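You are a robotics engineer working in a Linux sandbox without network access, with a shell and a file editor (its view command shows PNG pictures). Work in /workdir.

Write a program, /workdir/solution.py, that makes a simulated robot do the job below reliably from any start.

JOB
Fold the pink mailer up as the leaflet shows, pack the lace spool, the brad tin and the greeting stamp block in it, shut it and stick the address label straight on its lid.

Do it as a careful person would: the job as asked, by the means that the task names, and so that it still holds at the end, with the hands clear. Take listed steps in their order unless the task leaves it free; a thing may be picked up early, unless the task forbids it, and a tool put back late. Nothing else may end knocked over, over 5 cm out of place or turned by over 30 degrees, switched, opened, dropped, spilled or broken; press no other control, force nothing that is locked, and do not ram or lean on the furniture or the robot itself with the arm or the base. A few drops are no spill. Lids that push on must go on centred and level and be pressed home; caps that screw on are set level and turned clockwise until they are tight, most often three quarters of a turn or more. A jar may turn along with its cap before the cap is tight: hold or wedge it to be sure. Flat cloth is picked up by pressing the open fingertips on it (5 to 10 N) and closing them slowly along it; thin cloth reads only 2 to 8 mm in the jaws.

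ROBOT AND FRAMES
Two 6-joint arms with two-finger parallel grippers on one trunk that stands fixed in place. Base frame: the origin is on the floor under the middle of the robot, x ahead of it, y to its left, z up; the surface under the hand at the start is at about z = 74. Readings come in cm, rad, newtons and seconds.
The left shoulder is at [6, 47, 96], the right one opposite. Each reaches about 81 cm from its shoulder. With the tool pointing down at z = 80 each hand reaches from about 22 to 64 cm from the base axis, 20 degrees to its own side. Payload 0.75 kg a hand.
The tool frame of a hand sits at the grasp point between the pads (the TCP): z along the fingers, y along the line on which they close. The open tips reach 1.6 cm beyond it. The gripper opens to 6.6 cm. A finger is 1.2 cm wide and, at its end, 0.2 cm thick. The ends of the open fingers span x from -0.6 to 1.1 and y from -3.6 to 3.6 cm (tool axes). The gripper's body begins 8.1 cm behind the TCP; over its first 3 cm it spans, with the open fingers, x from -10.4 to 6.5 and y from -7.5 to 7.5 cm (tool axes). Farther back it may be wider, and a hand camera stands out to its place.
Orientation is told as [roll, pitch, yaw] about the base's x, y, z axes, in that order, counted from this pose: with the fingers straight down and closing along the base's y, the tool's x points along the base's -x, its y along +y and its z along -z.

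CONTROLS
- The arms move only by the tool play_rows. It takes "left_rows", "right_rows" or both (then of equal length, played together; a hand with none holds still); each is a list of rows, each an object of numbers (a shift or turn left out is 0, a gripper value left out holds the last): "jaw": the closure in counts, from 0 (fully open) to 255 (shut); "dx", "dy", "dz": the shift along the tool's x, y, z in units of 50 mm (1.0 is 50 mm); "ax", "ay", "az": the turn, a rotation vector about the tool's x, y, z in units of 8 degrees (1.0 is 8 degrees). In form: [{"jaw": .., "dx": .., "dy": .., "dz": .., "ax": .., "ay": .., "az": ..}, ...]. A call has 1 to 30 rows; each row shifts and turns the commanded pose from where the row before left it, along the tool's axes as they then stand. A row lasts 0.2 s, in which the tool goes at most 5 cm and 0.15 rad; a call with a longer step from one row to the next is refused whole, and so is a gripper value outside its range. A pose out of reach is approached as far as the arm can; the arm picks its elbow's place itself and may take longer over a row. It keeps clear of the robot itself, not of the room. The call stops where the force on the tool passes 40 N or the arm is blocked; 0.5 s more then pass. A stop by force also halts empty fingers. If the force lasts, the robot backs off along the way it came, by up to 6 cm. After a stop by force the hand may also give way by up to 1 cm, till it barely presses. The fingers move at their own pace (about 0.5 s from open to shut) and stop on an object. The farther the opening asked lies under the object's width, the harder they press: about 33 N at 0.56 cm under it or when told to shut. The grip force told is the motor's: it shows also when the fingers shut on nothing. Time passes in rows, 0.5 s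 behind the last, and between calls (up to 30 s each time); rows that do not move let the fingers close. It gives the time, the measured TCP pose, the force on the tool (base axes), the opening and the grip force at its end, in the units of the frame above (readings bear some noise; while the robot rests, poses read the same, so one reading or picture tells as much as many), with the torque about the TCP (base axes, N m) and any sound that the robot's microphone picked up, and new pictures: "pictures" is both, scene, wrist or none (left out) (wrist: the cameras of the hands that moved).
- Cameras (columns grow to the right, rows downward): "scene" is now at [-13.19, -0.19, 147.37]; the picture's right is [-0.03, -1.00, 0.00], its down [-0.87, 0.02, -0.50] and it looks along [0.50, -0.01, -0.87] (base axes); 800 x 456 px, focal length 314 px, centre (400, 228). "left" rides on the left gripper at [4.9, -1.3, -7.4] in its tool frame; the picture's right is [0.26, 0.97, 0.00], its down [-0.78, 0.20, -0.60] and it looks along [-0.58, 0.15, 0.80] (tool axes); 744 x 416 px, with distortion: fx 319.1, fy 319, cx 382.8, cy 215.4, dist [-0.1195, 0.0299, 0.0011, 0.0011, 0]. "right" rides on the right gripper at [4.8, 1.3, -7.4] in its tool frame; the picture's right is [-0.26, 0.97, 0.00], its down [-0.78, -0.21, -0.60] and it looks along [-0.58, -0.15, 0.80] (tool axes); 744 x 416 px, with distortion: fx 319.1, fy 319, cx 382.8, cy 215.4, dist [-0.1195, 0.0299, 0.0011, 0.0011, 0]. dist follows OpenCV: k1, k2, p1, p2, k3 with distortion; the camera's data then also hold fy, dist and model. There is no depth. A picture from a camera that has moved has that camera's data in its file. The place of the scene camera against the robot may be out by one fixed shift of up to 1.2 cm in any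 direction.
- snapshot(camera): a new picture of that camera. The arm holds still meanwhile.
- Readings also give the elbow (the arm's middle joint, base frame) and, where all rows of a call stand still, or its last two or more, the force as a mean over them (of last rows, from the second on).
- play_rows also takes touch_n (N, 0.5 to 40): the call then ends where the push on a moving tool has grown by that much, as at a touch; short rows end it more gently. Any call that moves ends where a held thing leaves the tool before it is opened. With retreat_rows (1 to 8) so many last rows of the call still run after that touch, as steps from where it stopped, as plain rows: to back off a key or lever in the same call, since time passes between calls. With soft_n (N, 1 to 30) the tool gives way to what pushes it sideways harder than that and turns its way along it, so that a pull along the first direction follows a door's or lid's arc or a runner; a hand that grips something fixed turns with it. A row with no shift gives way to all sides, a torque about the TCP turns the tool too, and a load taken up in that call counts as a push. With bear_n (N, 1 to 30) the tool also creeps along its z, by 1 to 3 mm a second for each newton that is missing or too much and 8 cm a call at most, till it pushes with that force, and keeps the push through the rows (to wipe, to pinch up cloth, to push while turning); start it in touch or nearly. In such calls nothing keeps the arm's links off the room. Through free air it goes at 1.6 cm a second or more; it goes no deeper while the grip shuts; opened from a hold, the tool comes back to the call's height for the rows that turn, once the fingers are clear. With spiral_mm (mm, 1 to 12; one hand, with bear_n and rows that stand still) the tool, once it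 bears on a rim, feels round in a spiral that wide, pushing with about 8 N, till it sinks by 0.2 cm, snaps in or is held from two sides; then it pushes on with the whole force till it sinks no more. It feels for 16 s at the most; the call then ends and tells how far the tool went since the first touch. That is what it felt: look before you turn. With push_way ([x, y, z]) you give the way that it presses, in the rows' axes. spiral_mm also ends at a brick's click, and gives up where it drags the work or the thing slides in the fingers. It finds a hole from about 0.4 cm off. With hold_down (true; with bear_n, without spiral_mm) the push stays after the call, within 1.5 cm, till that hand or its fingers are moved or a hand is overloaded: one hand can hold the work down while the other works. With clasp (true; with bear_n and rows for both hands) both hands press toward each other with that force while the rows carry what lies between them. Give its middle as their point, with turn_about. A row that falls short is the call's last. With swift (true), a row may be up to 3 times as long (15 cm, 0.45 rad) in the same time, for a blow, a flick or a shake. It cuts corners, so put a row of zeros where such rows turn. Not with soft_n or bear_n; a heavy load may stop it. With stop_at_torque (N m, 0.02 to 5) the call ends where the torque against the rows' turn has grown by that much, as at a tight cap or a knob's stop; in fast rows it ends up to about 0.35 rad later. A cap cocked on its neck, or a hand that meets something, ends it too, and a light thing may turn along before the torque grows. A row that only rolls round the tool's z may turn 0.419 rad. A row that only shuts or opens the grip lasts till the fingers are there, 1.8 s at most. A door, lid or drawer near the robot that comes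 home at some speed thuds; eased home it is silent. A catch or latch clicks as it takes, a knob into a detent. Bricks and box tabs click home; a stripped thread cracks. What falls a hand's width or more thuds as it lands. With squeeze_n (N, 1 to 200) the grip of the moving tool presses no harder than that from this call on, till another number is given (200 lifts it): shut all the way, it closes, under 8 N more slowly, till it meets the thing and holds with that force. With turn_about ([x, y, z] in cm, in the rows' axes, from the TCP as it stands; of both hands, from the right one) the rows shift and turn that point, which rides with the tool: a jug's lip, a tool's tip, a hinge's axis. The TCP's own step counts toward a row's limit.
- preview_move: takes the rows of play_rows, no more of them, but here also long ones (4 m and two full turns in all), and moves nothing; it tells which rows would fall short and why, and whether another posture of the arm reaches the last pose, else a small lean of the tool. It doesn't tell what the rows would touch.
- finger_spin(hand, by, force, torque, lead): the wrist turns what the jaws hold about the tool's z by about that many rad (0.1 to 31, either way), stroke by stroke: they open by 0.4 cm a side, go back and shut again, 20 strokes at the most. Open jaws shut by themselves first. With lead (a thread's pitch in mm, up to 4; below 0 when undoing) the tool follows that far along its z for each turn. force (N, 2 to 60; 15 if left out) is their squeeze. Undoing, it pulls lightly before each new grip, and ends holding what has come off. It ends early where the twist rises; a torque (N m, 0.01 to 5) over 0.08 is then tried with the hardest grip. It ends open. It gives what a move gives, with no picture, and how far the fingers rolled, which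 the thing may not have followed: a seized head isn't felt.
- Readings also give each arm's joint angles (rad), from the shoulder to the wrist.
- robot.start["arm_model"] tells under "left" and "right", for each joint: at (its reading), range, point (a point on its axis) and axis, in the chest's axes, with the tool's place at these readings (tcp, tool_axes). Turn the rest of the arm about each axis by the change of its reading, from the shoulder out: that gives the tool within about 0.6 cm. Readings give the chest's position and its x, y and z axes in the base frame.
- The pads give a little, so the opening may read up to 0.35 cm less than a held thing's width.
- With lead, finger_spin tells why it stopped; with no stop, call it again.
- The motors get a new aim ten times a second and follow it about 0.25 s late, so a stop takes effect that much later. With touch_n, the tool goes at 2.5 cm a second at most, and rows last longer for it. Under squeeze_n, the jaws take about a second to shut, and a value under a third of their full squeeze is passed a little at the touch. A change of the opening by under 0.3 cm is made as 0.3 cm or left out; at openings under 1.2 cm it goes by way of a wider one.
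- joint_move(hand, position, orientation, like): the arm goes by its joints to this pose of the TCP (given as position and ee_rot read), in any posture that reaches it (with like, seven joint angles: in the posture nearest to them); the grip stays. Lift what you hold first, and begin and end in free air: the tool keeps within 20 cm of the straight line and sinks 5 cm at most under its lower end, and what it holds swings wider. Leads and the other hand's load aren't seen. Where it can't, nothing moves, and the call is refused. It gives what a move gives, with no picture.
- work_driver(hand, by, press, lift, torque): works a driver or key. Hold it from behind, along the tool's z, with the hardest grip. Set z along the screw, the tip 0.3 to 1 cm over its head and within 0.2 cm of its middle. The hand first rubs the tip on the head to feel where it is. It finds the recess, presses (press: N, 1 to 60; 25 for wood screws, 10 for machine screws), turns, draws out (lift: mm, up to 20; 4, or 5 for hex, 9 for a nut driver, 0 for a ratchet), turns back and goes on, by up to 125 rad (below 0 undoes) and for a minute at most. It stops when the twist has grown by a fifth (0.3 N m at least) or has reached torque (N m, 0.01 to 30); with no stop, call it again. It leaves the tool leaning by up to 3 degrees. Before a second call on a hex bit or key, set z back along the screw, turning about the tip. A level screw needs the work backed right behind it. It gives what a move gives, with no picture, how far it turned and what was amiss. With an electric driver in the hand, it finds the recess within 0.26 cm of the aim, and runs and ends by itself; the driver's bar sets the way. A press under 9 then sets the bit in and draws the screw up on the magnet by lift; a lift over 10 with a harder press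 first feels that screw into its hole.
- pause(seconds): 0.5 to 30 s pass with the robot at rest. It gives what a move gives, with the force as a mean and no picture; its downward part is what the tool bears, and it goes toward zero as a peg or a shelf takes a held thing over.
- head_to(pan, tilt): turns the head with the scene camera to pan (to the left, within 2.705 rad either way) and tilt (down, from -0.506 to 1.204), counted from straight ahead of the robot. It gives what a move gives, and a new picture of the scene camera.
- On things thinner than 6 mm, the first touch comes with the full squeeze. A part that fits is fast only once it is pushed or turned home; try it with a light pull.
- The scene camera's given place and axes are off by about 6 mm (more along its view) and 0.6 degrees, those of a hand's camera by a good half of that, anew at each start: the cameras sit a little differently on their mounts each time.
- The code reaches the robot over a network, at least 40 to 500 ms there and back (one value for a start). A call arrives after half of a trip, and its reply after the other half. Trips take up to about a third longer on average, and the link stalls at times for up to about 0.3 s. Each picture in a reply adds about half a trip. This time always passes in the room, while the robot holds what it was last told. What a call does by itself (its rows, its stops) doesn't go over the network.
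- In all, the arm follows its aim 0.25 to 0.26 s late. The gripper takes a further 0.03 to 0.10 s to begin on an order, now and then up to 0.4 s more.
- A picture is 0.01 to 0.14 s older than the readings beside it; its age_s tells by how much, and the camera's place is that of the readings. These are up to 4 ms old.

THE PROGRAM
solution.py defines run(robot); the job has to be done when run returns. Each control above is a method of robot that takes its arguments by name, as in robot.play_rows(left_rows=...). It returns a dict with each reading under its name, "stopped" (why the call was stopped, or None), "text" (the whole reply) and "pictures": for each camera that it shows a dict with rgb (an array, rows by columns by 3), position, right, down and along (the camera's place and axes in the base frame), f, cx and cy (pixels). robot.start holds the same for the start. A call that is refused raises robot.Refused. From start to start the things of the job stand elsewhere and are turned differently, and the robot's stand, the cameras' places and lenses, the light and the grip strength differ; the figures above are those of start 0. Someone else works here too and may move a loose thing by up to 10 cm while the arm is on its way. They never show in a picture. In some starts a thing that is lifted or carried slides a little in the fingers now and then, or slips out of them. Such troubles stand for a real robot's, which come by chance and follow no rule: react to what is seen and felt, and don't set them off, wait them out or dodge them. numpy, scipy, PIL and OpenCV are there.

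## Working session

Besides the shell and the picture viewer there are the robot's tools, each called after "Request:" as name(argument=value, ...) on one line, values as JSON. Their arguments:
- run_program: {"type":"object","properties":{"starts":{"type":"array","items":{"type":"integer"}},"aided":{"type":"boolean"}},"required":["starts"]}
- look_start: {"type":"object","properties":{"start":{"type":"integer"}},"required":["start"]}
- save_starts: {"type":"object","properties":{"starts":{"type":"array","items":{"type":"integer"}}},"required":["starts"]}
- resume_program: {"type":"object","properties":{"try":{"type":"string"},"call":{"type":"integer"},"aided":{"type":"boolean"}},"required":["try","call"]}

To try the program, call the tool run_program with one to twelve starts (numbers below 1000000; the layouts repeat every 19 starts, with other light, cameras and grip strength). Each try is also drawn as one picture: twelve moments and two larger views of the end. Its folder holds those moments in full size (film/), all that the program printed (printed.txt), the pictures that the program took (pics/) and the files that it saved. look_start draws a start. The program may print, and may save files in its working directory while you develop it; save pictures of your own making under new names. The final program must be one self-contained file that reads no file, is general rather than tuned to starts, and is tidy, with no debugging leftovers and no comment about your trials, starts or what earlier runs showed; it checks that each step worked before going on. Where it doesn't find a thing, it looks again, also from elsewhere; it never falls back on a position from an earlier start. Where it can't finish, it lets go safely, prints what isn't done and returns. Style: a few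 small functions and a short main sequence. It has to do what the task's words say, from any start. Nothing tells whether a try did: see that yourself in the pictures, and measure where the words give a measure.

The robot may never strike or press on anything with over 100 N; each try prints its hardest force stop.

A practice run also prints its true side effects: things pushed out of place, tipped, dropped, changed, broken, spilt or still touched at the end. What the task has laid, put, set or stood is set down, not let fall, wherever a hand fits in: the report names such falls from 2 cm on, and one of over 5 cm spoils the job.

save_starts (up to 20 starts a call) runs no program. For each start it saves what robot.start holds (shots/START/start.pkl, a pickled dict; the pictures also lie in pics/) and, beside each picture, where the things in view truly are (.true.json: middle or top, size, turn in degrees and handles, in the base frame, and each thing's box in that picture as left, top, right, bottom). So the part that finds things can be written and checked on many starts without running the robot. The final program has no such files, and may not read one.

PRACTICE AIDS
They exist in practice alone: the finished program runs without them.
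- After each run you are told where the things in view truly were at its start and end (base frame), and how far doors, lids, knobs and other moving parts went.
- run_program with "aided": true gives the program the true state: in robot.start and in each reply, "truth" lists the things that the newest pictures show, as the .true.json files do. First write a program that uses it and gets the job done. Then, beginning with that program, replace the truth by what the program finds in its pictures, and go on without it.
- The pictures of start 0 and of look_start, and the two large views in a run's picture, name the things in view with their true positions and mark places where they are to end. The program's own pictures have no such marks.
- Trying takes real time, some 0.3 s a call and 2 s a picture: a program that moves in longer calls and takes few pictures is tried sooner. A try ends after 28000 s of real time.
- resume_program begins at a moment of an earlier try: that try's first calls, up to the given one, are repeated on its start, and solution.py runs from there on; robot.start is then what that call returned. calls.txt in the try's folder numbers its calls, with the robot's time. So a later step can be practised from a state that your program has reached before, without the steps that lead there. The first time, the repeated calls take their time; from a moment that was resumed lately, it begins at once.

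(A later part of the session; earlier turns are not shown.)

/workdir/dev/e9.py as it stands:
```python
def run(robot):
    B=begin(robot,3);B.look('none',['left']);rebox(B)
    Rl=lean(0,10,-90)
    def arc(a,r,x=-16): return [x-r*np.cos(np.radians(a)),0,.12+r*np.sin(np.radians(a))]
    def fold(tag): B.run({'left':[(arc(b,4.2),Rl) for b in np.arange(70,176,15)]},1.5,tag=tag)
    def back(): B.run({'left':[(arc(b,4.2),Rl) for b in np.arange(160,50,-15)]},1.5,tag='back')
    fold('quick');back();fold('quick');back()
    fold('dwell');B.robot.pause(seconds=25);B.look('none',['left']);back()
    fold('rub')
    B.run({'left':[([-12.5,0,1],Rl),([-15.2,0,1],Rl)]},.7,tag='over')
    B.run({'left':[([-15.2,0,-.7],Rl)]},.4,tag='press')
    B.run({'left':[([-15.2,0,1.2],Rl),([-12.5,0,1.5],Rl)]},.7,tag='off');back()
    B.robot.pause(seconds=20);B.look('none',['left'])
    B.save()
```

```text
truly, at the end (base frame, cm): address label middle [38.7, -1.1, 80.4], turned -92.0 degrees; pink mailer left wall top middle [38.9, 9.9, 80.5], turned to 81.5 degrees (shut 90.0, open 0.0); label feeder middle [46.7, 26.9, 78.2], turned -100.0 degrees; pink mailer right wall top middle [38.5, -8.2, 80.4], turned to 91.1 degrees (shut 90.0, open 0.0); pink mailer left outer wall middle [38.9, 10.2, 77.3], turned to 89.6 degrees (shut 90.0, open 0.0); brown project board middle [40.7, 27.9, 74.2], turned -100.0 degrees; pink mailer left inner wall middle [38.9, 9.5, 77.5], turned to 97.8 degrees (shut 90.0, open 0.0); pink mailer right outer wall middle [38.5, -8.5, 77.3], turned to 89.6 degrees (shut 90.0, open 0.0); pink mailer left lid wing middle [39.0, 8.5, 78.0], turned to 102.9 degrees (shut 90.0, open 0.0); pink mailer right inner wall middle [38.5, -7.8, 77.3], turned to 88.3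 degrees (shut 90.0, open 0.0); pink mailer right lid wing middle [38.6, -6.8, 77.9], turned to 102.9 degrees (shut 90.0, open 0.0); pink t-shirt middle [45.8, -40.4, 77.3], its own corners (two of the hem, then the upper outer ends) [[43.4, -43.3, 74.1], [44.4, -37.4, 74.1], [42.8, -31.5, 74.1], [50.4, -45.0, 74.1]], the middle of its top edge [47.2, -37.7, 80.0], 19% lying open; pink mailer lid middle [38.7, 0.9, 80.2], turned to 91.5 degrees (shut 90.0, open 0.0); brick chimney middle [45.5, 41.5, 75.7], turned -82.0 degrees; pink mailer front wall middle [33.0, 1.0, 77.3], turned to 89.4 degrees (shut 90.0, open 0.0); pink mailer tuck flap middle [33.3, 1.0, 77.2], turned to 88.1 degrees (shut 90.0, open 0.0)
truly, parts that move: pink mailer left front ear turns from 90 (shut) to 0 (open) degrees: -0 at the start, -68.7 to 151 on the way, 89.5 at the end; pink mailer left outer wall turns from 90 (shut) to 0 (open) degrees: -0 at the start, -0 to 90.4 on the way, 89.6 at the end; pink mailer front wall turns from 90 (shut) to 0 (open) degrees: 0 at the start, 0 to 158 on the way, 89.4 at the end; pink mailer left wall top turns from 90 (shut) to 0 (open) degrees: 0 at the start, 0 to 98.3 on the way, 81.5 at the end; pink mailer left back ear turns from 90 (shut) to 0 (open) degrees: 0 at the start, 0 to 155.1 on the way, 89.5 at the end; pink mailer left inner wall turns from 90 (shut) to 0 (open) degrees: 0 at the start, 0 to 109.1 on the way, 97.8 at the end; pink mailer back wall turns from 90 (shut) to 0 (open) degrees: -0 at the start, -0 to 91.2 on the way, 90.9 at the end; pink mailer right outer wall turns from 90 (shut) to 0 (open) degrees: -0 at the start, -0 to 90.4 on the way, 89.6 at the end
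The mailer is folded, packed, shut and labelled.

start 120: the program ran to its end; ended at 1201 s after 459 calls; force stops 0; side effects: none; picture: runs/110_start120/film.png
truly, at the start (base frame, cm): pink mailer middle [27.6, -1.4, 74.1], turned -75.0 degrees; lace spool middle [26.2, 35.4, 75.3], turned 85.0 degrees; pink mailer inside top [28.0, -1.3, 74.3], turned -75.0 degrees; brad tin middle [25.5, 26.0, 75.3], turned -95.0 degrees; greeting stamp block middle [30.8, 30.3, 75.3], turned -95.0 degrees; address label middle [37.7, 29.8, 82.0], turned -95.0 degrees; pink mailer back wall middle [36.1, 0.9, 74.1], turned to -0.0 degrees (shut 90.0, open 0.0); pink mailer lid middle [44.5, 3.0, 74.1], turned to -0.0 degrees (shut 90.0, open 0.0); pink mailer left back ear middle [33.1, 11.9, 74.1], turned to 0.0 degrees (shut 90.0, open 0.0); pink mailer right back ear middle [38.9, -10.3, 74.1], turned to 0.0 degrees (shut 90.0, open 0.0); pink mailer left lid wing middle [41.8, 13.2, 74.1], turned to 0.0 degrees (shut 90.0, open 0.0); pink mailer left outer wall middle [24.4, 10.7, 74.1], turned to -0.0 degrees (shut 90.0, open 0.0); pink mailer right lid wing middle [47.2, -7.1, 74.1], turned to 0.0 degrees (shut 90.0, open 0.0); pink mailer right outer wall middle [30.7, -13.5, 74.1], turned to -0.0 degrees (shut 90.0, open 0.0); pink mailer front wall middle [19.1, -3.6, 74.1], turned to 0.0 degrees (shut 90.0, open 0.0); pink mailer left wall top middle [23.5, 14.1, 74.1], turned to 0.0 degrees (shut 90.0, open 0.0)
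truly, at the end (base frame, cm): address label middle [38.1, -1.9, 80.4], turned -90.0 degrees; label feeder middle [41.8, 29.4, 78.2], turned -94.0 degrees; pink mailer right wall top middle [38.0, -8.5, 80.5], turned to 82.2 degrees (shut 90.0, open 0.0); pink mailer left wall top middle [37.9, 9.6, 80.5], turned to 89.8 degrees (shut 90.0, open 0.0); pink mailer right outer wall middle [38.0, -8.8, 77.3], turned to 89.6 degrees (shut 90.0, open 0.0); pink mailer right inner wall middle [38.0, -8.1, 77.4], turned to 97.1 degrees (shut 90.0, open 0.0); brown project board middle [35.7, 29.9, 74.2], turned -94.0 degrees; pink mailer left outer wall middle [37.9, 9.9, 77.3], turned to 89.6 degrees (shut 90.0, open 0.0); pink mailer right lid wing middle [38.1, -7.1, 78.0], turned to 103.0 degrees (shut 90.0, open 0.0); pink mailer left inner wall middle [37.9, 9.2, 77.4], turned to 89.5 degrees (shut 90.0, open 0.0); pink mailer left lid wing middle [38.1, 8.2, 78.0], turned to 103.0 degrees (shut 90.0, open 0.0); pink t-shirt middle [40.8, -40.4, 77.3], its own corners (two of the hem, then the upper outer ends) [[38.4, -43.3, 74.1], [39.4, -37.4, 74.1], [37.8, -31.5, 74.1], [45.4, -45.0, 74.1]], the middle of its top edge [42.2, -37.7, 80.0], 19% lying open; pink mailer lid middle [38.0, 0.5, 80.2], turned to 91.5 degrees (shut 90.0, open 0.0); brick chimney middle [40.5, 41.5, 75.7], turned -82.0 degrees; little street lamp middle [47.0, 43.0, 77.8], turned 90.0 degrees; pink mailer tuck flap middle [32.6, 0.5, 77.2], turned to 88.1 degrees (shut 90.0, open 0.0)
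truly, parts that move: pink mailer back wall turns from 90 (shut) to 0 (open) degrees: -0 at the start, -0 to 91.2 on the way, 90.9 at the end; pink mailer lid turns from 90 (shut) to 0 (open) degrees: -0 at the start, -0.6 to 91.5 on the way, 91.5 at the end; pink mailer left back ear turns from 90 (shut) to 0 (open) degrees: 0 at the start, 0 to 153.5 on the way, 89.5 at the end; pink mailer right back ear turns from 90 (shut) to 0 (open) degrees: 0 at the start, 0 to 154.5 on the way, 89.5 at the end; pink mailer left lid wing turns from 90 (shut) to 0 (open) degrees: 0 at the start, 0 to 172 on the way, 103 at the end; pink mailer left outer wall turns from 90 (shut) to 0 (open) degrees: -0 at the start, -0 to 90.4 on the way, 89.6 at the end; pink mailer right lid wing turns from 90 (shut) to 0 (open) degrees: 0 at the start, -7 to 172 on the way, 103 at the end; pink mailer right outer wall turns from 90 (shut) to 0 (open) degrees: -0 at the start, -0 to 90.4 on the way, 89.6 at the end
The mailer is folded, packed, shut and labelled.

start 121: the program ran to its end; ended at 1059 s after 460 calls; force stops 1, the hardest at 40 N; side effects: none; picture: runs/110_start121/film.png
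truly, at the start (base frame, cm): pink mailer middle [27.9, -1.7, 74.1], turned -64.0 degrees; lace spool middle [29.5, 39.1, 75.3], turned 83.0 degrees; pink mailer inside top [28.2, -1.5, 74.3], turned -64.0 degrees; brad tin middle [28.4, 29.8, 75.3], turned -97.0 degrees; greeting stamp block middle [33.9, 33.9, 75.3], turned -97.0 degrees; address label middle [40.7, 33.1, 82.0], turned -97.0 degrees; pink mailer back wall middle [35.8, 2.2, 74.1], turned to -0.0 degrees (shut 90.0, open 0.0); pink mailer left outer wall middle [22.3, 9.5, 74.1], turned to -0.0 degrees (shut 90.0, open 0.0); pink mailer left back ear middle [30.5, 12.5, 74.1], turned to 0.0 degrees (shut 90.0, open 0.0); pink mailer front wall middle [20.0, -5.6, 74.1], turned to 0.0 degrees (shut 90.0, open 0.0); pink mailer left wall top middle [20.7, 12.6, 74.1], turned to 0.0 degrees (shut 90.0, open 0.0); pink mailer lid middle [43.5, 6.1, 74.1], turned to -0.0 degrees (shut 90.0, open 0.0); pink mailer left inner wall middle [19.2, 15.7, 74.1], turned to 0.0 degrees (shut 90.0, open 0.0); pink mailer left lid wing middle [38.8, 15.5, 74.1], turned to 0.0 degrees (shut 90.0, open 0.0); pink mailer right back ear middle [40.7, -8.1, 74.1], turned to 0.0 degrees (shut 90.0, open 0.0); pink mailer right outer wall middle [33.4, -12.9, 74.1], turned to -0.0 degrees (shut 90.0, open 0.0)
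truly, at the end (base frame, cm): address label middle [39.4, -1.4, 80.4], turned -90.0 degrees; pink mailer left wall top middle [39.6, 9.5, 80.5], turned to 84.2 degrees (shut 90.0, open 0.0); pink mailer right wall top middle [39.5, -8.6, 80.5], turned to 84.1 degrees (shut 90.0, open 0.0); label feeder middle [44.7, 32.6, 78.2], turned -97.0 degrees; pink mailer left outer wall middle [39.6, 9.8, 77.3], turned to 89.6 degrees (shut 90.0, open 0.0); pink mailer right outer wall middle [39.5, -8.9, 77.3], turned to 89.6 degrees (shut 90.0, open 0.0); pink mailer left inner wall middle [39.6, 9.1, 77.4], turned to 95.1 degrees (shut 90.0, open 0.0); pink mailer right inner wall middle [39.5, -8.2, 77.4], turned to 95.2 degrees (shut 90.0, open 0.0); pink mailer left lid wing middle [39.7, 8.1, 78.0], turned to 102.9 degrees (shut 90.0, open 0.0); pink mailer right lid wing middle [39.6, -7.2, 77.9], turned to 102.8 degrees (shut 90.0, open 0.0); brown project board middle [38.7, 33.3, 74.2], turned -97.0 degrees; pink t-shirt middle [45.9, -35.5, 77.0], its own corners (two of the hem, then the upper outer ends) [[43.4, -38.3, 74.1], [44.5, -32.4, 74.1], [42.8, -23.0, 74.7], [50.4, -40.0, 74.1]], the middle of its top edge [47.7, -32.6, 79.0], 20% lying open; pink mailer lid middle [39.6, 0.5, 80.2], turned to 91.5 degrees (shut 90.0, open 0.0); pink mailer front wall middle [33.9, 0.5, 77.3], turned to 89.4 degrees (shut 90.0, open 0.0); pink mailer tuck flap middle [34.2, 0.5, 77.2], turned to 88.1 degrees (shut 90.0, open 0.0); pink mailer back wall middle [45.2, 0.4, 77.3], turned to 90.9 degrees (shut 90.0, open 0.0)
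truly, parts that move: pink mailer back wall turns from 90 (shut) to 0 (open) degrees: -0 at the start, -0 to 91.2 on the way, 90.9 at the end; pink mailer left outer wall turns from 90 (shut) to 0 (open) degrees: -0 at the start, -0 to 90.4 on the way, 89.6 at the end; pink mailer left back ear turns from 90 (shut) to 0 (open) degrees: 0 at the start, 0 to 156.4 on the way, 89.5 at the end; pink mailer front wall turns from 90 (shut) to 0 (open) degrees: 0 at the start, 0 to 154.6 on the way, 89.4 at the end; pink mailer left wall top turns from 90 (shut) to 0 (open) degrees: 0 at the start, 0 to 98.4 on the way, 84.2 at the end; pink mailer lid turns from 90 (shut) to 0 (open) degrees: -0 at the start, -0.5 to 91.5 on the way, 91.5 at the end; pink mailer left inner wall turns from 90 (shut) to 0 (open) degrees: 0 at the start, 0 to 110.8 on the way, 95.1 at the end; pink mailer left lid wing turns from 90 (shut) to 0 (open) degrees: 0 at the start, 0 to 172 on the way, 102.9 at the end
The mailer is folded, packed, shut and labelled.

start 122: the program ran to its end; ended at 1165 s after 515 calls; force stops 0; side effects: none; picture: runs/110_start122/film.png
truly, at the start (base frame, cm): pink mailer middle [26.3, -1.1, 74.1], turned -110.0 degrees; lace spool middle [30.7, 39.5, 75.3], turned 84.0 degrees; pink mailer inside top [26.7, -1.3, 74.3], turned -110.0 degrees; brad tin middle [29.7, 30.1, 75.3], turned -96.0 degrees; greeting stamp block middle [35.1, 34.3, 75.3], turned -96.0 degrees; address label middle [41.9, 33.5, 82.0], turned -96.0 degrees; pink mailer back wall middle [34.6, -4.1, 74.1], turned to -0.0 degrees (shut 90.0, open 0.0); pink mailer left back ear middle [38.4, 6.7, 74.1], turned to 0.0 degrees (shut 90.0, open 0.0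); pink mailer lid middle [42.7, -7.1, 74.1], turned to -0.0 degrees (shut 90.0, open 0.0); pink mailer left lid wing middle [46.4, 2.8, 74.1], turned to 0.0 degrees (shut 90.0, open 0.0); pink mailer left outer wall middle [30.6, 10.6, 74.1], turned to -0.0 degrees (shut 90.0, open 0.0); pink mailer right back ear middle [30.6, -14.9, 74.1], turned to 0.0 degrees (shut 90.0, open 0.0); pink mailer left wall top middle [31.8, 13.9, 74.1], turned to 0.0 degrees (shut 90.0, open 0.0); pink mailer right lid wing middle [39.2, -17.0, 74.1], turned to 0.0 degrees (shut 90.0, open 0.0); pink mailer front wall middle [18.1, 1.9, 74.1], turned to 0.0 degrees (shut 90.0, open 0.0); pink mailer tuck flap middle [50.5, -9.9, 74.1], turned to -0.0 degrees (shut 90.0, open 0.0)
truly, at the end (base frame, cm): address label middle [41.6, 34.1, 82.0], turned -96.0 degrees; pink mailer left wall top middle [38.9, 8.8, 80.5], turned to 82.6 degrees (shut 90.0, open 0.0); pink mailer right wall top middle [39.2, -9.2, 80.5], turned to 80.5 degrees (shut 90.0, open 0.0); label feeder middle [46.0, 33.1, 78.2], turned -96.0 degrees; pink mailer right outer wall middle [39.3, -9.6, 77.3], turned to 89.6 degrees (shut 90.0, open 0.0); pink mailer left inner wall middle [38.9, 8.4, 77.4], turned to 96.7 degrees (shut 90.0, open 0.0); pink t-shirt middle [40.8, -35.4, 77.2], its own corners (two of the hem, then the upper outer ends) [[38.4, -38.3, 74.1], [39.5, -32.4, 74.1], [37.9, -24.3, 74.6], [45.4, -40.0, 74.1]], the middle of its top edge [42.1, -33.2, 79.9], 20% lying open; pink mailer right inner wall middle [39.2, -8.9, 77.5], turned to 98.8 degrees (shut 90.0, open 0.0); pink mailer right lid wing middle [39.3, -7.9, 77.9], turned to 102.9 degrees (shut 90.0, open 0.0); brown project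 board middle [39.9, 33.7, 74.2], turned -96.0 degrees; pink mailer lid middle [39.1, -0.2, 80.2], turned to 91.5 degrees (shut 90.0, open 0.0); pink mailer front wall middle [33.4, -0.3, 77.3], turned to 89.4 degrees (shut 90.0, open 0.0); pink mailer tuck flap middle [33.7, -0.3, 77.2], turned to 88.1 degrees (shut 90.0, open 0.0); pink mailer back wall middle [44.7, -0.1, 77.3], turned to 90.9 degrees (shut 90.0, open 0.0); brick chimney middle [40.5, 46.5, 75.7], turned -82.0 degrees; little street lamp middle [47.0, 48.0, 77.8], turned 90.0 degrees
truly, parts that move: pink mailer back wall turns from 90 (shut) to 0 (open) degrees: -0 at the start, -0 to 91.2 on the way, 90.9 at the end; pink mailer left back ear turns from 90 (shut) to 0 (open) degrees: 0 at the start, 0 to 153.1 on the way, 89.5 at the end; pink mailer lid turns from 90 (shut) to 0 (open) degrees: -0 at the start, -0.7 to 91.5 on the way, 91.5 at the end; pink mailer left lid wing turns from 90 (shut) to 0 (open) degrees: 0 at the start, 0 to 172 on the way, 102.9 at the end; pink mailer left outer wall turns from 90 (shut) to 0 (open) degrees: -0 at the start, -0 to 90.3 on the way, 89.6 at the end; pink mailer right back ear turns from 90 (shut) to 0 (open) degrees: 0 at the start, -0.1 to 153.4 on the way, 89.5 at the end; pink mailer left wall top turns from 90 (shut) to 0 (open) degrees: 0 at the start, 0 to 98.2 on the way, 82.6 at the end; pink mailer right lid wing turns from 90 (shut) to 0 (open) degrees: 0 at the start, -11.5 to 172 on the way, 102.9 at the end
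the label: the label is not where it should be
the label: the label is not where it should be
the label: the label is not where it should be
the label: the label is not where it should be
Not done: the label, pressing the label on

start 123: the program ran to its end; ended at 1066 s after 452 calls; force stops 1, the hardest at 61 N; side effects: none; picture: runs/110_start123/film.png
truly, at the start (base frame, cm): pink mailer middle [30.3, -11.5, 74.1], turned -107.0 degrees; lace spool middle [37.8, 30.5, 75.3], turned 90.0 degrees; pink mailer inside top [30.7, -11.6, 74.3], turned -107.0 degrees; brad tin middle [37.8, 21.1, 75.3], turned -90.0 degrees; greeting stamp block middle [42.8, 25.8, 75.3], turned -90.0 degrees; address label middle [49.6, 25.8, 82.0], turned -90.0 degrees; pink mailer left front ear middle [25.4, 2.1, 74.1], turned to -0.0 degrees (shut 90.0, open 0.0); pink mailer left outer wall middle [34.0, 0.5, 74.1], turned to -0.0 degrees (shut 90.0, open 0.0); pink mailer left wall top middle [35.0, 3.8, 74.1], turned to 0.0 degrees (shut 90.0, open 0.0); pink mailer front wall middle [21.9, -8.9, 74.1], turned to -0.0 degrees (shut 90.0, open 0.0); pink mailer left inner wall middle [36.0, 7.1, 74.1], turned to 0.0 degrees (shut 90.0, open 0.0); pink mailer left back ear middle [42.0, -3.0, 74.1], turned to 0.0 degrees (shut 90.0, open 0.0); label feeder middle [53.7, 25.8, 78.2], turned -90.0 degrees; brick chimney middle [50.5, 36.5, 75.7], turned -82.0 degrees; brown project board middle [47.6, 25.8, 74.2], turned -90.0 degrees; pink mailer back wall middle [38.7, -14.1, 74.1], turned to -0.0 degrees (shut 90.0, open 0.0)
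truly, at the end (base frame, cm): address label middle [38.6, -2.2, 80.4], turned -88.0 degrees; pink mailer right wall top middle [38.1, -9.6, 80.4], turned to 92.6 degrees (shut 90.0, open 0.0); pink mailer left wall top middle [37.7, 8.4, 80.5], turned to 81.7 degrees (shut 90.0, open 0.0); pink mailer right outer wall middle [38.1, -9.9, 77.3], turned to 89.6 degrees (shut 90.0, open 0.0); pink mailer right inner wall middle [38.0, -9.2, 77.3], turned to 86.8 degrees (shut 90.0, open 0.0); pink mailer left outer wall middle [37.7, 8.8, 77.3], turned to 89.6 degrees (shut 90.0, open 0.0); pink mailer right lid wing middle [38.1, -8.3, 77.9], turned to 102.9 degrees (shut 90.0, open 0.0); pink mailer left inner wall middle [37.8, 8.0, 77.5], turned to 97.6 degrees (shut 90.0, open 0.0); pink mailer left lid wing middle [37.9, 7.1, 78.0], turned to 102.9 degrees (shut 90.0, open 0.0); brown project board middle [47.7, 25.8, 74.2], turned -89.0 degrees; label feeder middle [53.8, 25.8, 78.2], turned -89.0 degrees; pink mailer lid middle [38.0, -0.6, 80.2], turned to 91.5 degrees (shut 90.0, open 0.0); brick chimney middle [50.5, 36.5, 75.7], turned -82.0 degrees; pink mailer front wall middle [32.2, -0.7, 77.3], turned to 89.4 degrees (shut 90.0, open 0.0); pink mailer tuck flap middle [32.5, -0.7, 77.2], turned to 88.1 degrees (shut 90.0, open 0.0); pink mailer back wall middle [43.5, -0.5, 77.3], turned to 90.9 degrees (shut 90.0, open 0.0)
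truly, parts that move: pink mailer left front ear turns from 90 (shut) to 0 (open) degrees: -0 at the start, -64.3 to 150.6 on the way, 89.5 at the end; pink mailer left outer wall turns from 90 (shut) to 0 (open) degrees: -0 at the start, -0 to 90.3 on the way, 89.6 at the end; pink mailer left wall top turns from 90 (shut) to 0 (open) degrees: 0 at the start, 0 to 98.2 on the way, 81.7 at the end; pink mailer front wall turns from 90 (shut) to 0 (open) degrees: -0 at the start, -0 to 156.7 on the way, 89.4 at the end; pink mailer left inner wall turns from 90 (shut) to 0 (open) degrees: 0 at the start, 0 to 109.6 on the way, 97.6 at the end; pink mailer left back ear turns from 90 (shut) to 0 (open) degrees: 0 at the start, 0 to 153.6 on the way, 89.5 at the end; pink mailer back wall turns from 90 (shut) to 0 (open) degrees: -0 at the start, -0 to 91.2 on the way, 90.9 at the end; pink mailer left lid wing turns from 90 (shut) to 0 (open) degrees: 0 at the start, 0 to 172 on the way, 102.9 at the end
The mailer is folded, packed, shut and labelled.

start 124: the program ran to its end; ended at 1147 s after 454 calls; force stops 0; side effects: none; picture: runs/110_start124/film.png
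truly, at the start (base frame, cm): pink mailer middle [29.2, 0.9, 74.1], turned -130.0 degrees; lace spool middle [34.9, 35.1, 75.3], turned 87.0 degrees; pink mailer inside top [29.6, 0.7, 74.3], turned -130.0 degrees; brad tin middle [34.5, 25.7, 75.3], turned -93.0 degrees; greeting stamp block middle [39.7, 30.2, 75.3], turned -93.0 degrees; address label middle [46.5, 29.9, 82.0], turned -93.0 degrees; pink mailer front wall middle [22.5, 6.5, 74.1], turned to 0.0 degrees (shut 90.0, open 0.0); pink mailer back wall middle [36.0, -4.7, 74.1], turned to -0.0 degrees (shut 90.0, open 0.0); pink mailer left outer wall middle [37.2, 10.6, 74.1], turned to -0.0 degrees (shut 90.0, open 0.0); pink mailer left front ear middle [29.9, 15.3, 74.1], turned to -0.0 degrees (shut 90.0, open 0.0); pink mailer right outer wall middle [21.3, -8.7, 74.1], turned to -0.0 degrees (shut 90.0, open 0.0); pink mailer left back ear middle [43.2, 4.3, 74.1], turned to 0.0 degrees (shut 90.0, open 0.0); pink mailer left wall top middle [39.4, 13.3, 74.1], turned to 0.0 degrees (shut 90.0, open 0.0); pink mailer right back ear middle [28.6, -13.5, 74.1], turned to 0.0 degrees (shut 90.0, open 0.0); pink mailer right wall top middle [19.1, -11.4, 74.1], turned to 0.0 degrees (shut 90.0, open 0.0); pink mailer left inner wall middle [41.6, 15.9, 74.1], turned to 0.0 degrees (shut 90.0, open 0.0)
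truly, at the end (base frame, cm): address label middle [38.2, -2.7, 80.4], turned -88.0 degrees; pink mailer right wall top middle [38.3, -9.6, 80.5], turned to 87.1 degrees (shut 90.0, open 0.0); pink mailer left wall top middle [37.7, 8.4, 80.5], turned to 85.5 degrees (shut 90.0, open 0.0); pink mailer right outer wall middle [38.3, -9.9, 77.3], turned to 89.6 degrees (shut 90.0, open 0.0); pink mailer right inner wall middle [38.2, -9.2, 77.4], turned to 92.2 degrees (shut 90.0, open 0.0); pink mailer right lid wing middle [38.3, -8.3, 78.0], turned to 103.0 degrees (shut 90.0, open 0.0); label feeder middle [50.6, 29.7, 78.2], turned -93.0 degrees; pink mailer left outer wall middle [37.7, 8.8, 77.3], turned to 89.6 degrees (shut 90.0, open 0.0); pink mailer left inner wall middle [37.7, 8.0, 77.4], turned to 93.8 degrees (shut 90.0, open 0.0); brown project board middle [44.5, 30.0, 74.2], turned -93.0 degrees; pink mailer left lid wing middle [37.8, 7.1, 78.0], turned to 102.9 degrees (shut 90.0, open 0.0); pink mailer lid middle [38.0, -0.6, 80.2], turned to 91.5 degrees (shut 90.0, open 0.0); pink t-shirt middle [45.8, -40.4, 77.3], its own corners (two of the hem, then the upper outer ends) [[43.4, -43.3, 74.1], [44.4, -37.4, 74.1], [42.8, -31.5, 74.1], [50.4, -45.0, 74.1]], the middle of its top edge [47.2, -37.7, 80.0], 19% lying open; brick chimney middle [45.5, 41.5, 75.7], turned -82.0 degrees; pink mailer tuck flap middle [32.6, -0.8, 77.2], turned to 88.1 degrees (shut 90.0, open 0.0); pink mailer front wall middle [32.3, -0.8, 77.3], turned to 89.4 degrees (shut 90.0, open 0.0)
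truly, parts that move: pink mailer front wall turns from 90 (shut) to 0 (open) degrees: 0 at the start, 0 to 156.6 on the way, 89.4 at the end; pink mailer back wall turns from 90 (shut) to 0 (open) degrees: -0 at the start, -0 to 91.2 on the way, 90.9 at the end; pink mailer left outer wall turns from 90 (shut) to 0 (open) degrees: -0 at the start, -0 to 90.4 on the way, 89.6 at the end; pink mailer left front ear turns from 90 (shut) to 0 (open) degrees: -0 at the start, -64.2 to 151.9 on the way, 89.5 at the end; pink mailer right outer wall turns from 90 (shut) to 0 (open) degrees: -0 at the start, -0 to 90.2 on the way, 89.6 at the end; pink mailer left back ear turns from 90 (shut) to 0 (open) degrees: 0 at the start, 0 to 152.3 on the way, 89.5 at the end; pink mailer left wall top turns from 90 (shut) to 0 (open) degrees: 0 at the start, 0 to 98.1 on the way, 85.5 at the end; pink mailer right back ear turns from 90 (shut) to 0 (open) degrees: 0 at the start, -0.1 to 151.4 on the way, 89.5 at the end
The mailer is folded, packed, shut and labelled.

start 132: the program ran to its end; ended at 1125 s after 485 calls; force stops 0; side effects: none; picture: runs/110_start132/film.png
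truly, at the start (base frame, cm): pink mailer middle [26.2, -3.9, 74.1], turned -86.0 degrees; lace spool middle [50.2, 24.0, 75.3], turned -96.0 degrees; pink mailer inside top [26.6, -3.9, 74.3], turned -86.0 degrees; brad tin middle [51.1, 33.3, 75.3], turned 84.0 degrees; greeting stamp block middle [45.7, 29.2, 75.3], turned 84.0 degrees; address label middle [38.8, 29.8, 82.0], turned 84.0 degrees; pink mailer back wall middle [35.0, -3.4, 74.1], turned to -0.0 degrees (shut 90.0, open 0.0); label feeder middle [34.8, 30.2, 78.2], turned 84.0 degrees; pink mailer lid middle [43.6, -2.8, 74.1], turned to -0.0 degrees (shut 90.0, open 0.0); pink mailer left back ear middle [34.1, 8.1, 74.1], turned to 0.0 degrees (shut 90.0, open 0.0); pink mailer left lid wing middle [43.0, 7.7, 74.1], turned to 0.0 degrees (shut 90.0, open 0.0); pink mailer right back ear middle [35.6, -14.9, 74.1], turned to 0.0 degrees (shut 90.0, open 0.0); pink mailer left outer wall middle [25.4, 8.5, 74.1], turned to -0.0 degrees (shut 90.0, open 0.0); pink mailer right lid wing middle [44.3, -13.3, 74.1], turned to 0.0 degrees (shut 90.0, open 0.0); pink mailer tuck flap middle [51.9, -2.3, 74.1], turned to -0.0 degrees (shut 90.0, open 0.0); brown project board middle [40.9, 29.6, 74.2], turned 84.0 degrees
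truly, at the end (base frame, cm): address label middle [39.1, -1.2, 80.4], turned -86.0 degrees; label feeder middle [34.7, 30.2, 78.2], turned 84.0 degrees; pink mailer left wall top middle [38.2, 9.9, 80.5], turned to 87.7 degrees (shut 90.0, open 0.0); pink mailer right wall top middle [39.0, -8.1, 80.5], turned to 80.6 degrees (shut 90.0, open 0.0); pink mailer left outer wall middle [38.2, 10.2, 77.3], turned to 89.6 degrees (shut 90.0, open 0.0); brown project board middle [40.7, 29.7, 74.2], turned 85.0 degrees; pink mailer left inner wall middle [38.2, 9.5, 77.4], turned to 91.6 degrees (shut 90.0, open 0.0); pink mailer right outer wall middle [39.0, -8.5, 77.3], turned to 89.6 degrees (shut 90.0, open 0.0); pink mailer left lid wing middle [38.4, 8.6, 78.0], turned to 102.9 degrees (shut 90.0, open 0.0); pink mailer right inner wall middle [39.0, -7.8, 77.5], turned to 98.6 degrees (shut 90.0, open 0.0); pink mailer right lid wing middle [39.1, -6.8, 77.9], turned to 102.9 degrees (shut 90.0, open 0.0); pink t-shirt middle [45.8, -40.4, 77.3], its own corners (two of the hem, then the upper outer ends) [[43.4, -43.3, 74.1], [44.4, -37.4, 74.1], [42.8, -31.5, 74.1], [50.4, -45.0, 74.1]], the middle of its top edge [47.2, -37.7, 80.0], 19% lying open; pink mailer lid middle [38.7, 0.9, 80.2], turned to 91.5 degrees (shut 90.0, open 0.0); brick chimney middle [45.5, 41.5, 75.7], turned -82.0 degrees; pink mailer back wall middle [44.2, 1.1, 77.3], turned to 90.9 degrees (shut 90.0, open 0.0); pink mailer tuck flap middle [33.2, 0.6, 77.2], turned to 88.1 degrees (shut 90.0, open 0.0)
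truly, parts that move: pink mailer back wall turns from 90 (shut) to 0 (open) degrees: -0 at the start, -0 to 91.2 on the way, 90.9 at the end; pink mailer lid turns from 90 (shut) to 0 (open) degrees: -0 at the start, -0.5 to 91.5 on the way, 91.5 at the end; pink mailer left back ear turns from 90 (shut) to 0 (open) degrees: 0 at the start, 0 to 153.8 on the way, 89.5 at the end; pink mailer left lid wing turns from 90 (shut) to 0 (open) degrees: 0 at the start, 0 to 172 on the way, 102.9 at the end; pink mailer right back ear turns from 90 (shut) to 0 (open) degrees: 0 at the start, 0 to 152.1 on the way, 89.5 at the end; pink mailer left outer wall turns from 90 (shut) to 0 (open) degrees: -0 at the start, -0 to 90.4 on the way, 89.6 at the end; pink mailer right lid wing turns from 90 (shut) to 0 (open) degrees: 0 at the start, -4.7 to 172 on the way, 102.9 at the end; pink mailer tuck flap turns from 90 (shut) to 0 (open) degrees: -0 at the start, -0.5 to 115.2 on the way, 88.1 at the end
The mailer is folded, packed, shut and labelled.
```

```bash
cd /workdir; cat src/e_tag.py; ls runs | tail -15
```

```text
# ---------------------------------------------------------------- the label

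BITE, PITCH, LID_TOP = 1.3, 42, 6.45


def label_grip(frame, gap=0, y=0, z=0):
    """The aim for fingers that hold the near end of a label by its faces."""
    return frame.aim((0, y + BITE - LABEL_SIZE[1] / 2, z), (0, cos(PITCH), -sin(PITCH)), (-1, 0, 0), gap)


def label_place(box):
    """Where the leaflet shows the label on the lid."""
    return level((*box.frame().point((2, 0, LID_TOP)), box.place[2]))


def take_label(job, hand):
    """Pinches the end that overhangs the feeder and peels the label off."""
    label = level(job.things['label'])
    job.travel(hand, drawn_back(label_grip(label, 3, z=.2), 3.5))
    job.rig.move(hand, label_grip(label, 3, z=.2), step=.6)
    job.rig.move(hand, *(label_grip(label, 3 - 3 * t, z=.2 + .6 * t) for t in np.linspace(.2, 1, 5)))
    job.rig.grip(hand, 0)
    peeled = label_grip(label, y=-1, z=2.5)
    job.rig.move(hand, peeled, raised(hand, peeled, 15), step=.5)
    require(not job.glance(hand, 'label', job.things['label'], 1), 'the label has stayed on the feeder')
    job.taken_from[hand] = label_grip(label, z=.8)
    job.holding.add(hand)


def presser(job, x, y, z=0):
    return label_place(job.box).aim((x, y, z), down(x=-25, y=-10), (1, 0, 0), 0)


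def press_label(job, hand, x, y):
    touch = presser(job, x, y)
    job.rig.move(hand, shifted(touch, z=1.5), touch, pushing(hand, touch, vec(0, 0, -7)), step=.6)


def see_label(job, hand, frame):
    """Where the label lies in a frame over the box (x, y, yaw), as a hand sees it from above."""
    for lean, camera in ((-15, 0), (0, 1, 0)), ((-18, -5), (1, 0, 0)):
        job.travel(hand, viewpoint(level((*frame.origin, job.box.place[2])), lean, camera, 14))
        seen = spot(job.view(hand), 'label', frame, 2.5, least=.55)
        if seen is not None:
            return vec(*seen[:2], wrap(seen[2], 360))
    raise Failed('the label is not where it should be')


def lay_label(job, hand):
    """Sets the far end of the label on the lid, lowers the rest, and lets go while the other hand holds it down."""
    other, free, hang = OTHER[hand], LABEL_SIZE[1] - BITE, PITCH + 3
    lid = label_place(job.box)

    def at(angle, z=0., back=0., gap=0):
        radius = np.interp(angle, (8, hang), (free - .3, free))
        return label_grip(lid, gap, free - radius * cos(angle) - back, radius * sin(angle) + z)
    job.travel(hand, at(hang, z=2))
    job.watch()
    middle = lid.point(vec(0, 1 - cos(hang), sin(hang)) * LABEL_SIZE[1] / 2 + (0, 0, 2))
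    x, _, yaw = see_label(job, other, Frame(middle, lid.axes @ turn((-np.radians(hang), 0, 0))))
    axes = lid.axes @ rot_z(-np.radians(yaw))
    lid = Frame(lid.origin - axes @ vec(x, 0, 0), axes)
    job.travel(other, presser(job, 7, 3, 6))
    job.rig.move(hand, at(hang, z=2), *map(at, np.linspace(hang, 8, 10)), step=.5)
    press_label(job, other, 0, 2.8)
    job.rig.grip(hand, 1)
    job.holding.clear()
    del job.taken_from[hand]
    job.rig.move(hand, at(8, .5, 3, 1), step=.5)
    job.rig.move(hand, at(8, 8, 3, 1))
    unpin(job, other)


def rub_label(job, hand):
    """Presses the label on all over."""
    for x, y in ((0, .5), (0, -2.7), (2, -3.2), (-2, -3.2), (-2, 0), (2, 0), (2, 3.2), (-2, 3.2)):
        press_label(job, hand, x, y)
        job.rig.move(hand, presser(job, x, y), presser(job, x, y, 1.5), step=.8)
107_start94
108_start94
109_start94
110_start114
110_start115
110_start116
110_start117
110_start118
110_start119
110_start120
110_start121
110_start122
110_start123
110_start124
110_start132
```

```bash
cd /workdir; cat /tmp/e9.py; for s in 116 122; do ls runs/110_start$s; ls runs/110_start$s/pics | tail -30 | tr '\n' ' '; tail -45 runs/110_start$s/calls.txt | cut -c1-200; done
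```

```text
exec(open('dev/vis.py').read())
ns=sys.argv[2:]
sheet([np.array(Image.open(glob.glob(f'runs/{sys.argv[1]}/pics/{n}_*.png')[0]).convert('RGB')) for n in ns],cols=3,w=480,labels=ns)
calls.txt
film
film.png
pics
printed.txt
solution.py
476_right.json 476_right.png 478_right.json 478_right.png 480_right.json 480_right.png 485_right.json 485_right.png 487_right.json 487_right.png 490_right.json 490_right.png 492_right.json 492_right.png 497_right.json 497_right.png 499_right.json 499_right.png 501_right.json 501_right.png 503_right.json 503_right.png 508_right.json 508_right.png 510_right.json 510_right.png 512_right.json 512_right.png 514_right.json 514_right.png 426 1158.4 s snapshot
427 1163.0 s play_rows
428 1163.4 s snapshot
429 1165.0 s play_rows
430 1166.1 s play_rows
431 1168.2 s play_rows
432 1170.8 s play_rows
433 1171.2 s snapshot
434 1173.5 s play_rows
435 1174.0 s snapshot
436 1178.6 s play_rows
437 1179.1 s snapshot
438 1183.6 s play_rows
439 1184.1 s snapshot
440 1185.7 s play_rows
441 1186.8 s play_rows
442 1188.6 s play_rows
443 1191.2 s play_rows
444 1191.6 s snapshot
445 1193.9 s play_rows
446 1194.4 s snapshot
447 1199.0 s play_rows
448 1199.4 s snapshot
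449 1203.9 s play_rows
450 1204.3 s snapshot
451 1205.9 s play_rows
452 1207.0 s play_rows
453 1208.9 s play_rows
454 1211.6 s play_rows
455 1212.0 s snapshot
456 1214.2 s play_rows
457 1214.7 s snapshot
458 1219.3 s play_rows
459 1219.8 s snapshot
460 1224.4 s play_rows
461 1224.8 s snapshot
462 1226.4 s play_rows
463 1227.6 s play_rows
464 1229.3 s play_rows
465 1231.8 s play_rows
466 1236.5 s play_rows
467 1237.8 s play_rows
468 1240.2 s play_rows
469 1241.9 s play_rows
470 1246.3 s play_rows
calls.txt
film
film.png
pics
printed.txt
solution.py
522_right.json 522_right.png 524_right.json 524_right.png 526_right.json 526_right.png 531_right.json 531_right.png 533_right.json 533_right.png 535_right.json 535_right.png 537_right.json 537_right.png 542_right.json 542_right.png 544_right.json 544_right.png 547_right.json 547_right.png 549_right.json 549_right.png 554_right.json 554_right.png 556_right.json 556_right.png 558_right.json 558_right.png 560_right.json 560_right.png 471 1092.4 s snapshot
472 1096.5 s play_rows
473 1096.6 s snapshot
474 1097.7 s play_rows
475 1098.5 s play_rows
476 1100.2 s play_rows
477 1102.4 s play_rows
478 1102.5 s snapshot
479 1104.6 s play_rows
480 1104.7 s snapshot
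481 1109.0 s play_rows
482 1109.2 s snapshot
483 1113.3 s play_rows
484 1113.4 s snapshot
485 1114.5 s play_rows
486 1115.3 s play_rows
487 1117.0 s play_rows
488 1119.2 s play_rows
489 1119.3 s snapshot
490 1121.1 s play_rows
491 1121.2 s snapshot
492 1125.6 s play_rows
493 1125.7 s snapshot
494 1129.8 s play_rows
495 1129.9 s snapshot
496 1131.0 s play_rows
497 1131.8 s play_rows
498 1133.4 s play_rows
499 1135.7 s play_rows
500 1135.8 s snapshot
501 1138.0 s play_rows
502 1138.1 s snapshot
503 1142.7 s play_rows
504 1142.8 s snapshot
505 1146.8 s play_rows
506 1147.0 s snapshot
507 1148.1 s play_rows
508 1148.9 s play_rows
509 1150.3 s play_rows
510 1152.6 s play_rows
511 1157.2 s play_rows
512 1158.0 s play_rows
513 1159.1 s play_rows
514 1160.7 s play_rows
515 1165.0 s play_rows
```

```bash
cd /workdir; ls runs/110_start116/pics/*.png | tail -28 | xargs -n1 basename| tr '\n' ' '; echo; ls runs/110_start122/pics/*.png | tail -28 | xargs -n1 basename| tr '\n' ' '; cat runs/110_start116/printed.txt; cat src/f_job.py
```

```text
428_right.png 430_left.png 434_left.png 448_left.png 449_right.png 450_left.png 451_right.png 453_left.png 464_left.png 465_right.png 467_left.png 473_left.png 474_right.png 476_right.png 478_right.png 480_right.png 485_right.png 487_right.png 490_right.png 492_right.png 497_right.png 499_right.png 501_right.png 503_right.png 508_right.png 510_right.png 512_right.png 514_right.png 
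474_right.png 476_left.png 480_left.png 494_left.png 495_right.png 496_left.png 497_right.png 499_left.png 509_left.png 510_right.png 513_left.png 519_left.png 520_right.png 522_right.png 524_right.png 526_right.png 531_right.png 533_right.png 535_right.png 537_right.png 542_right.png 544_right.png 547_right.png 549_right.png 554_right.png 556_right.png 558_right.png 560_right.png the label: the label is not where it should be
the label: the label is not where it should be
the label: the label is not where it should be
the label: the label is not where it should be
Not done: the label, pressing the label on


# ---------------------------------------------------------------- keeping track

class Job:
    """The robot and what it knows of the things on the table."""

    def __init__(self, robot):
        self.rig, self.place, self.things = Rig(robot), vec(37.1, -6, -90), {}
        self.box, self.unsure = Mailer(*self.place), {}
        self.height, self.retries = 11, 0
        self.parked, self.holding, self.taken_from, self.moved_last = set(), set(), {}, 'left'

    def travel(self, hand, aim):
        self.parked.discard(hand)
        self.moved_last = hand
        self.rig.travel(hand, aim, self.height)

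    def approach(self, hand, aim):
        """Goes to an aim at the mailer; if nothing holds that, it makes sure on the way that it has not been moved."""
        if OTHER[hand] in self.parked:
            self.travel(hand, raised(hand, aim, self.height))
            self.watch()
        self.travel(hand, aim)

    def lookout(self, hand, y=0, z=19):
        gap = 0 if hand in self.holding else OPEN
        self.travel(hand, Mailer(*self.place).frame(hand).aim((22, y, z), down(x=-20), (1, 0, 0), gap))
        self.parked.add(hand)

    def park(self, *hands):
        """Takes hands aside, to where their cameras have the mailer in view."""
        for hand in hands:
            if hand not in self.parked:
                self.lookout(hand)

    def release(self, hand, rise=6):
        """Puts back what the hand carries, opens the fingers a little, draws them back and parks the hand."""
        arm = self.rig.arms[hand]
        self.holding.discard(hand)
        if hand in self.taken_from:
            self.travel(hand, self.taken_from.pop(hand))
        if hand not in self.parked:
            self.rig.move(hand, Aim(*arm.true_pose(), arm.aim.gap), step=.5)
            self.rig.grip(hand, min(OPEN, arm.gap + (1 if arm.gap > 1 else 2.5)))
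            self.rig.move(hand, raised(hand, drawn_back(arm.aim, rise), 0))
            self.park(hand)

    def withdraw(self):
        """Takes away the hands that hold nothing, the working one first."""
        for hand in self.moved_last, OTHER[self.moved_last]:
            if hand not in self.holding:
                with suppress(Failed, self.rig.robot.Refused):
                    self.release(hand)

    def view(self, hand):
        picture = self.rig.robot.snapshot(camera=hand)['pictures'][hand]
        return View(picture, self.rig.arms[hand], self.rig.arms[OTHER[hand]])

    def expect(self, angle, spread, *names):
        """Notes the angle that some creases should have by the next look, and how unsure that is."""
        for name in names:
            self.box.angles[name], self.unsure[name] = angle, spread

    @contextmanager
    def folding(self, name, angle, spread):
        """Frames work on a crease: however that ends, the next look measures the crease anew."""
        try:
            yield
        finally:
            self.expect(angle, spread, name)

    def look(self, square=()):
        """Finds the mailer's place and angles anew, with the cameras of the parked hands. Gives the angles."""
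        spreads = {name: spread for name, spread in self.unsure.items() if spread}
        for elsewhere in (None, (-6, 25), (5, 25)):
            for hand in sorted(self.parked) if elsewhere else ():
                self.lookout(hand, *elsewhere)
            views = [self.view(hand) for hand in sorted(self.parked)]
            box = refit_mailer(views, self.box, spreads, square)
            if agreement(views, box) > .5:
                self.box, self.unsure = box, dict.fromkeys(spreads, 3)
                return box.angles
        raise Failed('the mailer does not look as it should')

    def watch(self):
        """Makes sure that the mailer is still where it was."""
        known = self.box
        self.look()
        require((abs(self.box.place - known.place) < (.8, .8, 4)).all(), 'the mailer has been moved')
        self.box = known

    def in_place(self, leeway=1.):
        return (abs(self.box.place - self.place) < leeway * vec(.9, 1, 3.5)).all()

    def glance(self, hand, name, near, span):
        """Tells whether a hand sees a thing within span cm of a place, and notes where."""
        seen = spot(self.view(hand), name, level((*near[:3], 0)), span)
        if seen is not None:
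            self.things[name] = vec(*near[:2] + seen[:2], near[2], seen[2])
        return seen is not None


def search_places(job, name):
    """Places to look at, each with the side for the camera: where a thing should be, under the label, all over the left of the table."""
    if name in job.things:
        yield job.things[name][:2], (0, 1, 0)
    if 'label' in job.things:
        feeder = level(job.things['label'])
        yield from ((feeder.point((0, -9, 0))[:2], side) for side in ((0, 1, 0), -feeder.axes[:, 1]))
    yield from (((x, y), (0, side, 0)) for side in (1, -1) for y in (29, 39, 18) for x in (41, 31, 50))


def find(job, name):
    for (x, y), side in search_places(job, name):
        aim = viewpoint(level((x, y, TABLE, 0)), (0, 0), side, 25)
        if job.rig.arms['left'].joints(aim) is not None:
            job.travel('left', aim)
            if job.glance('left', name, vec(x, y, LOOKS[name].bottom), 13):
                return
    raise Failed(f'the {name} is nowhere to be seen')
```

```bash
cd /workdir; python3 /tmp/e9.py 110_start116 464 465 467 473 474 476 478 480 485; cp v/a.png v/a116.png; python3 /tmp/e9.py 110_start122 509 510 513 519 520 522 524 526 531; cp v/a.png v/a122.png
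```

```text
(no output)
```

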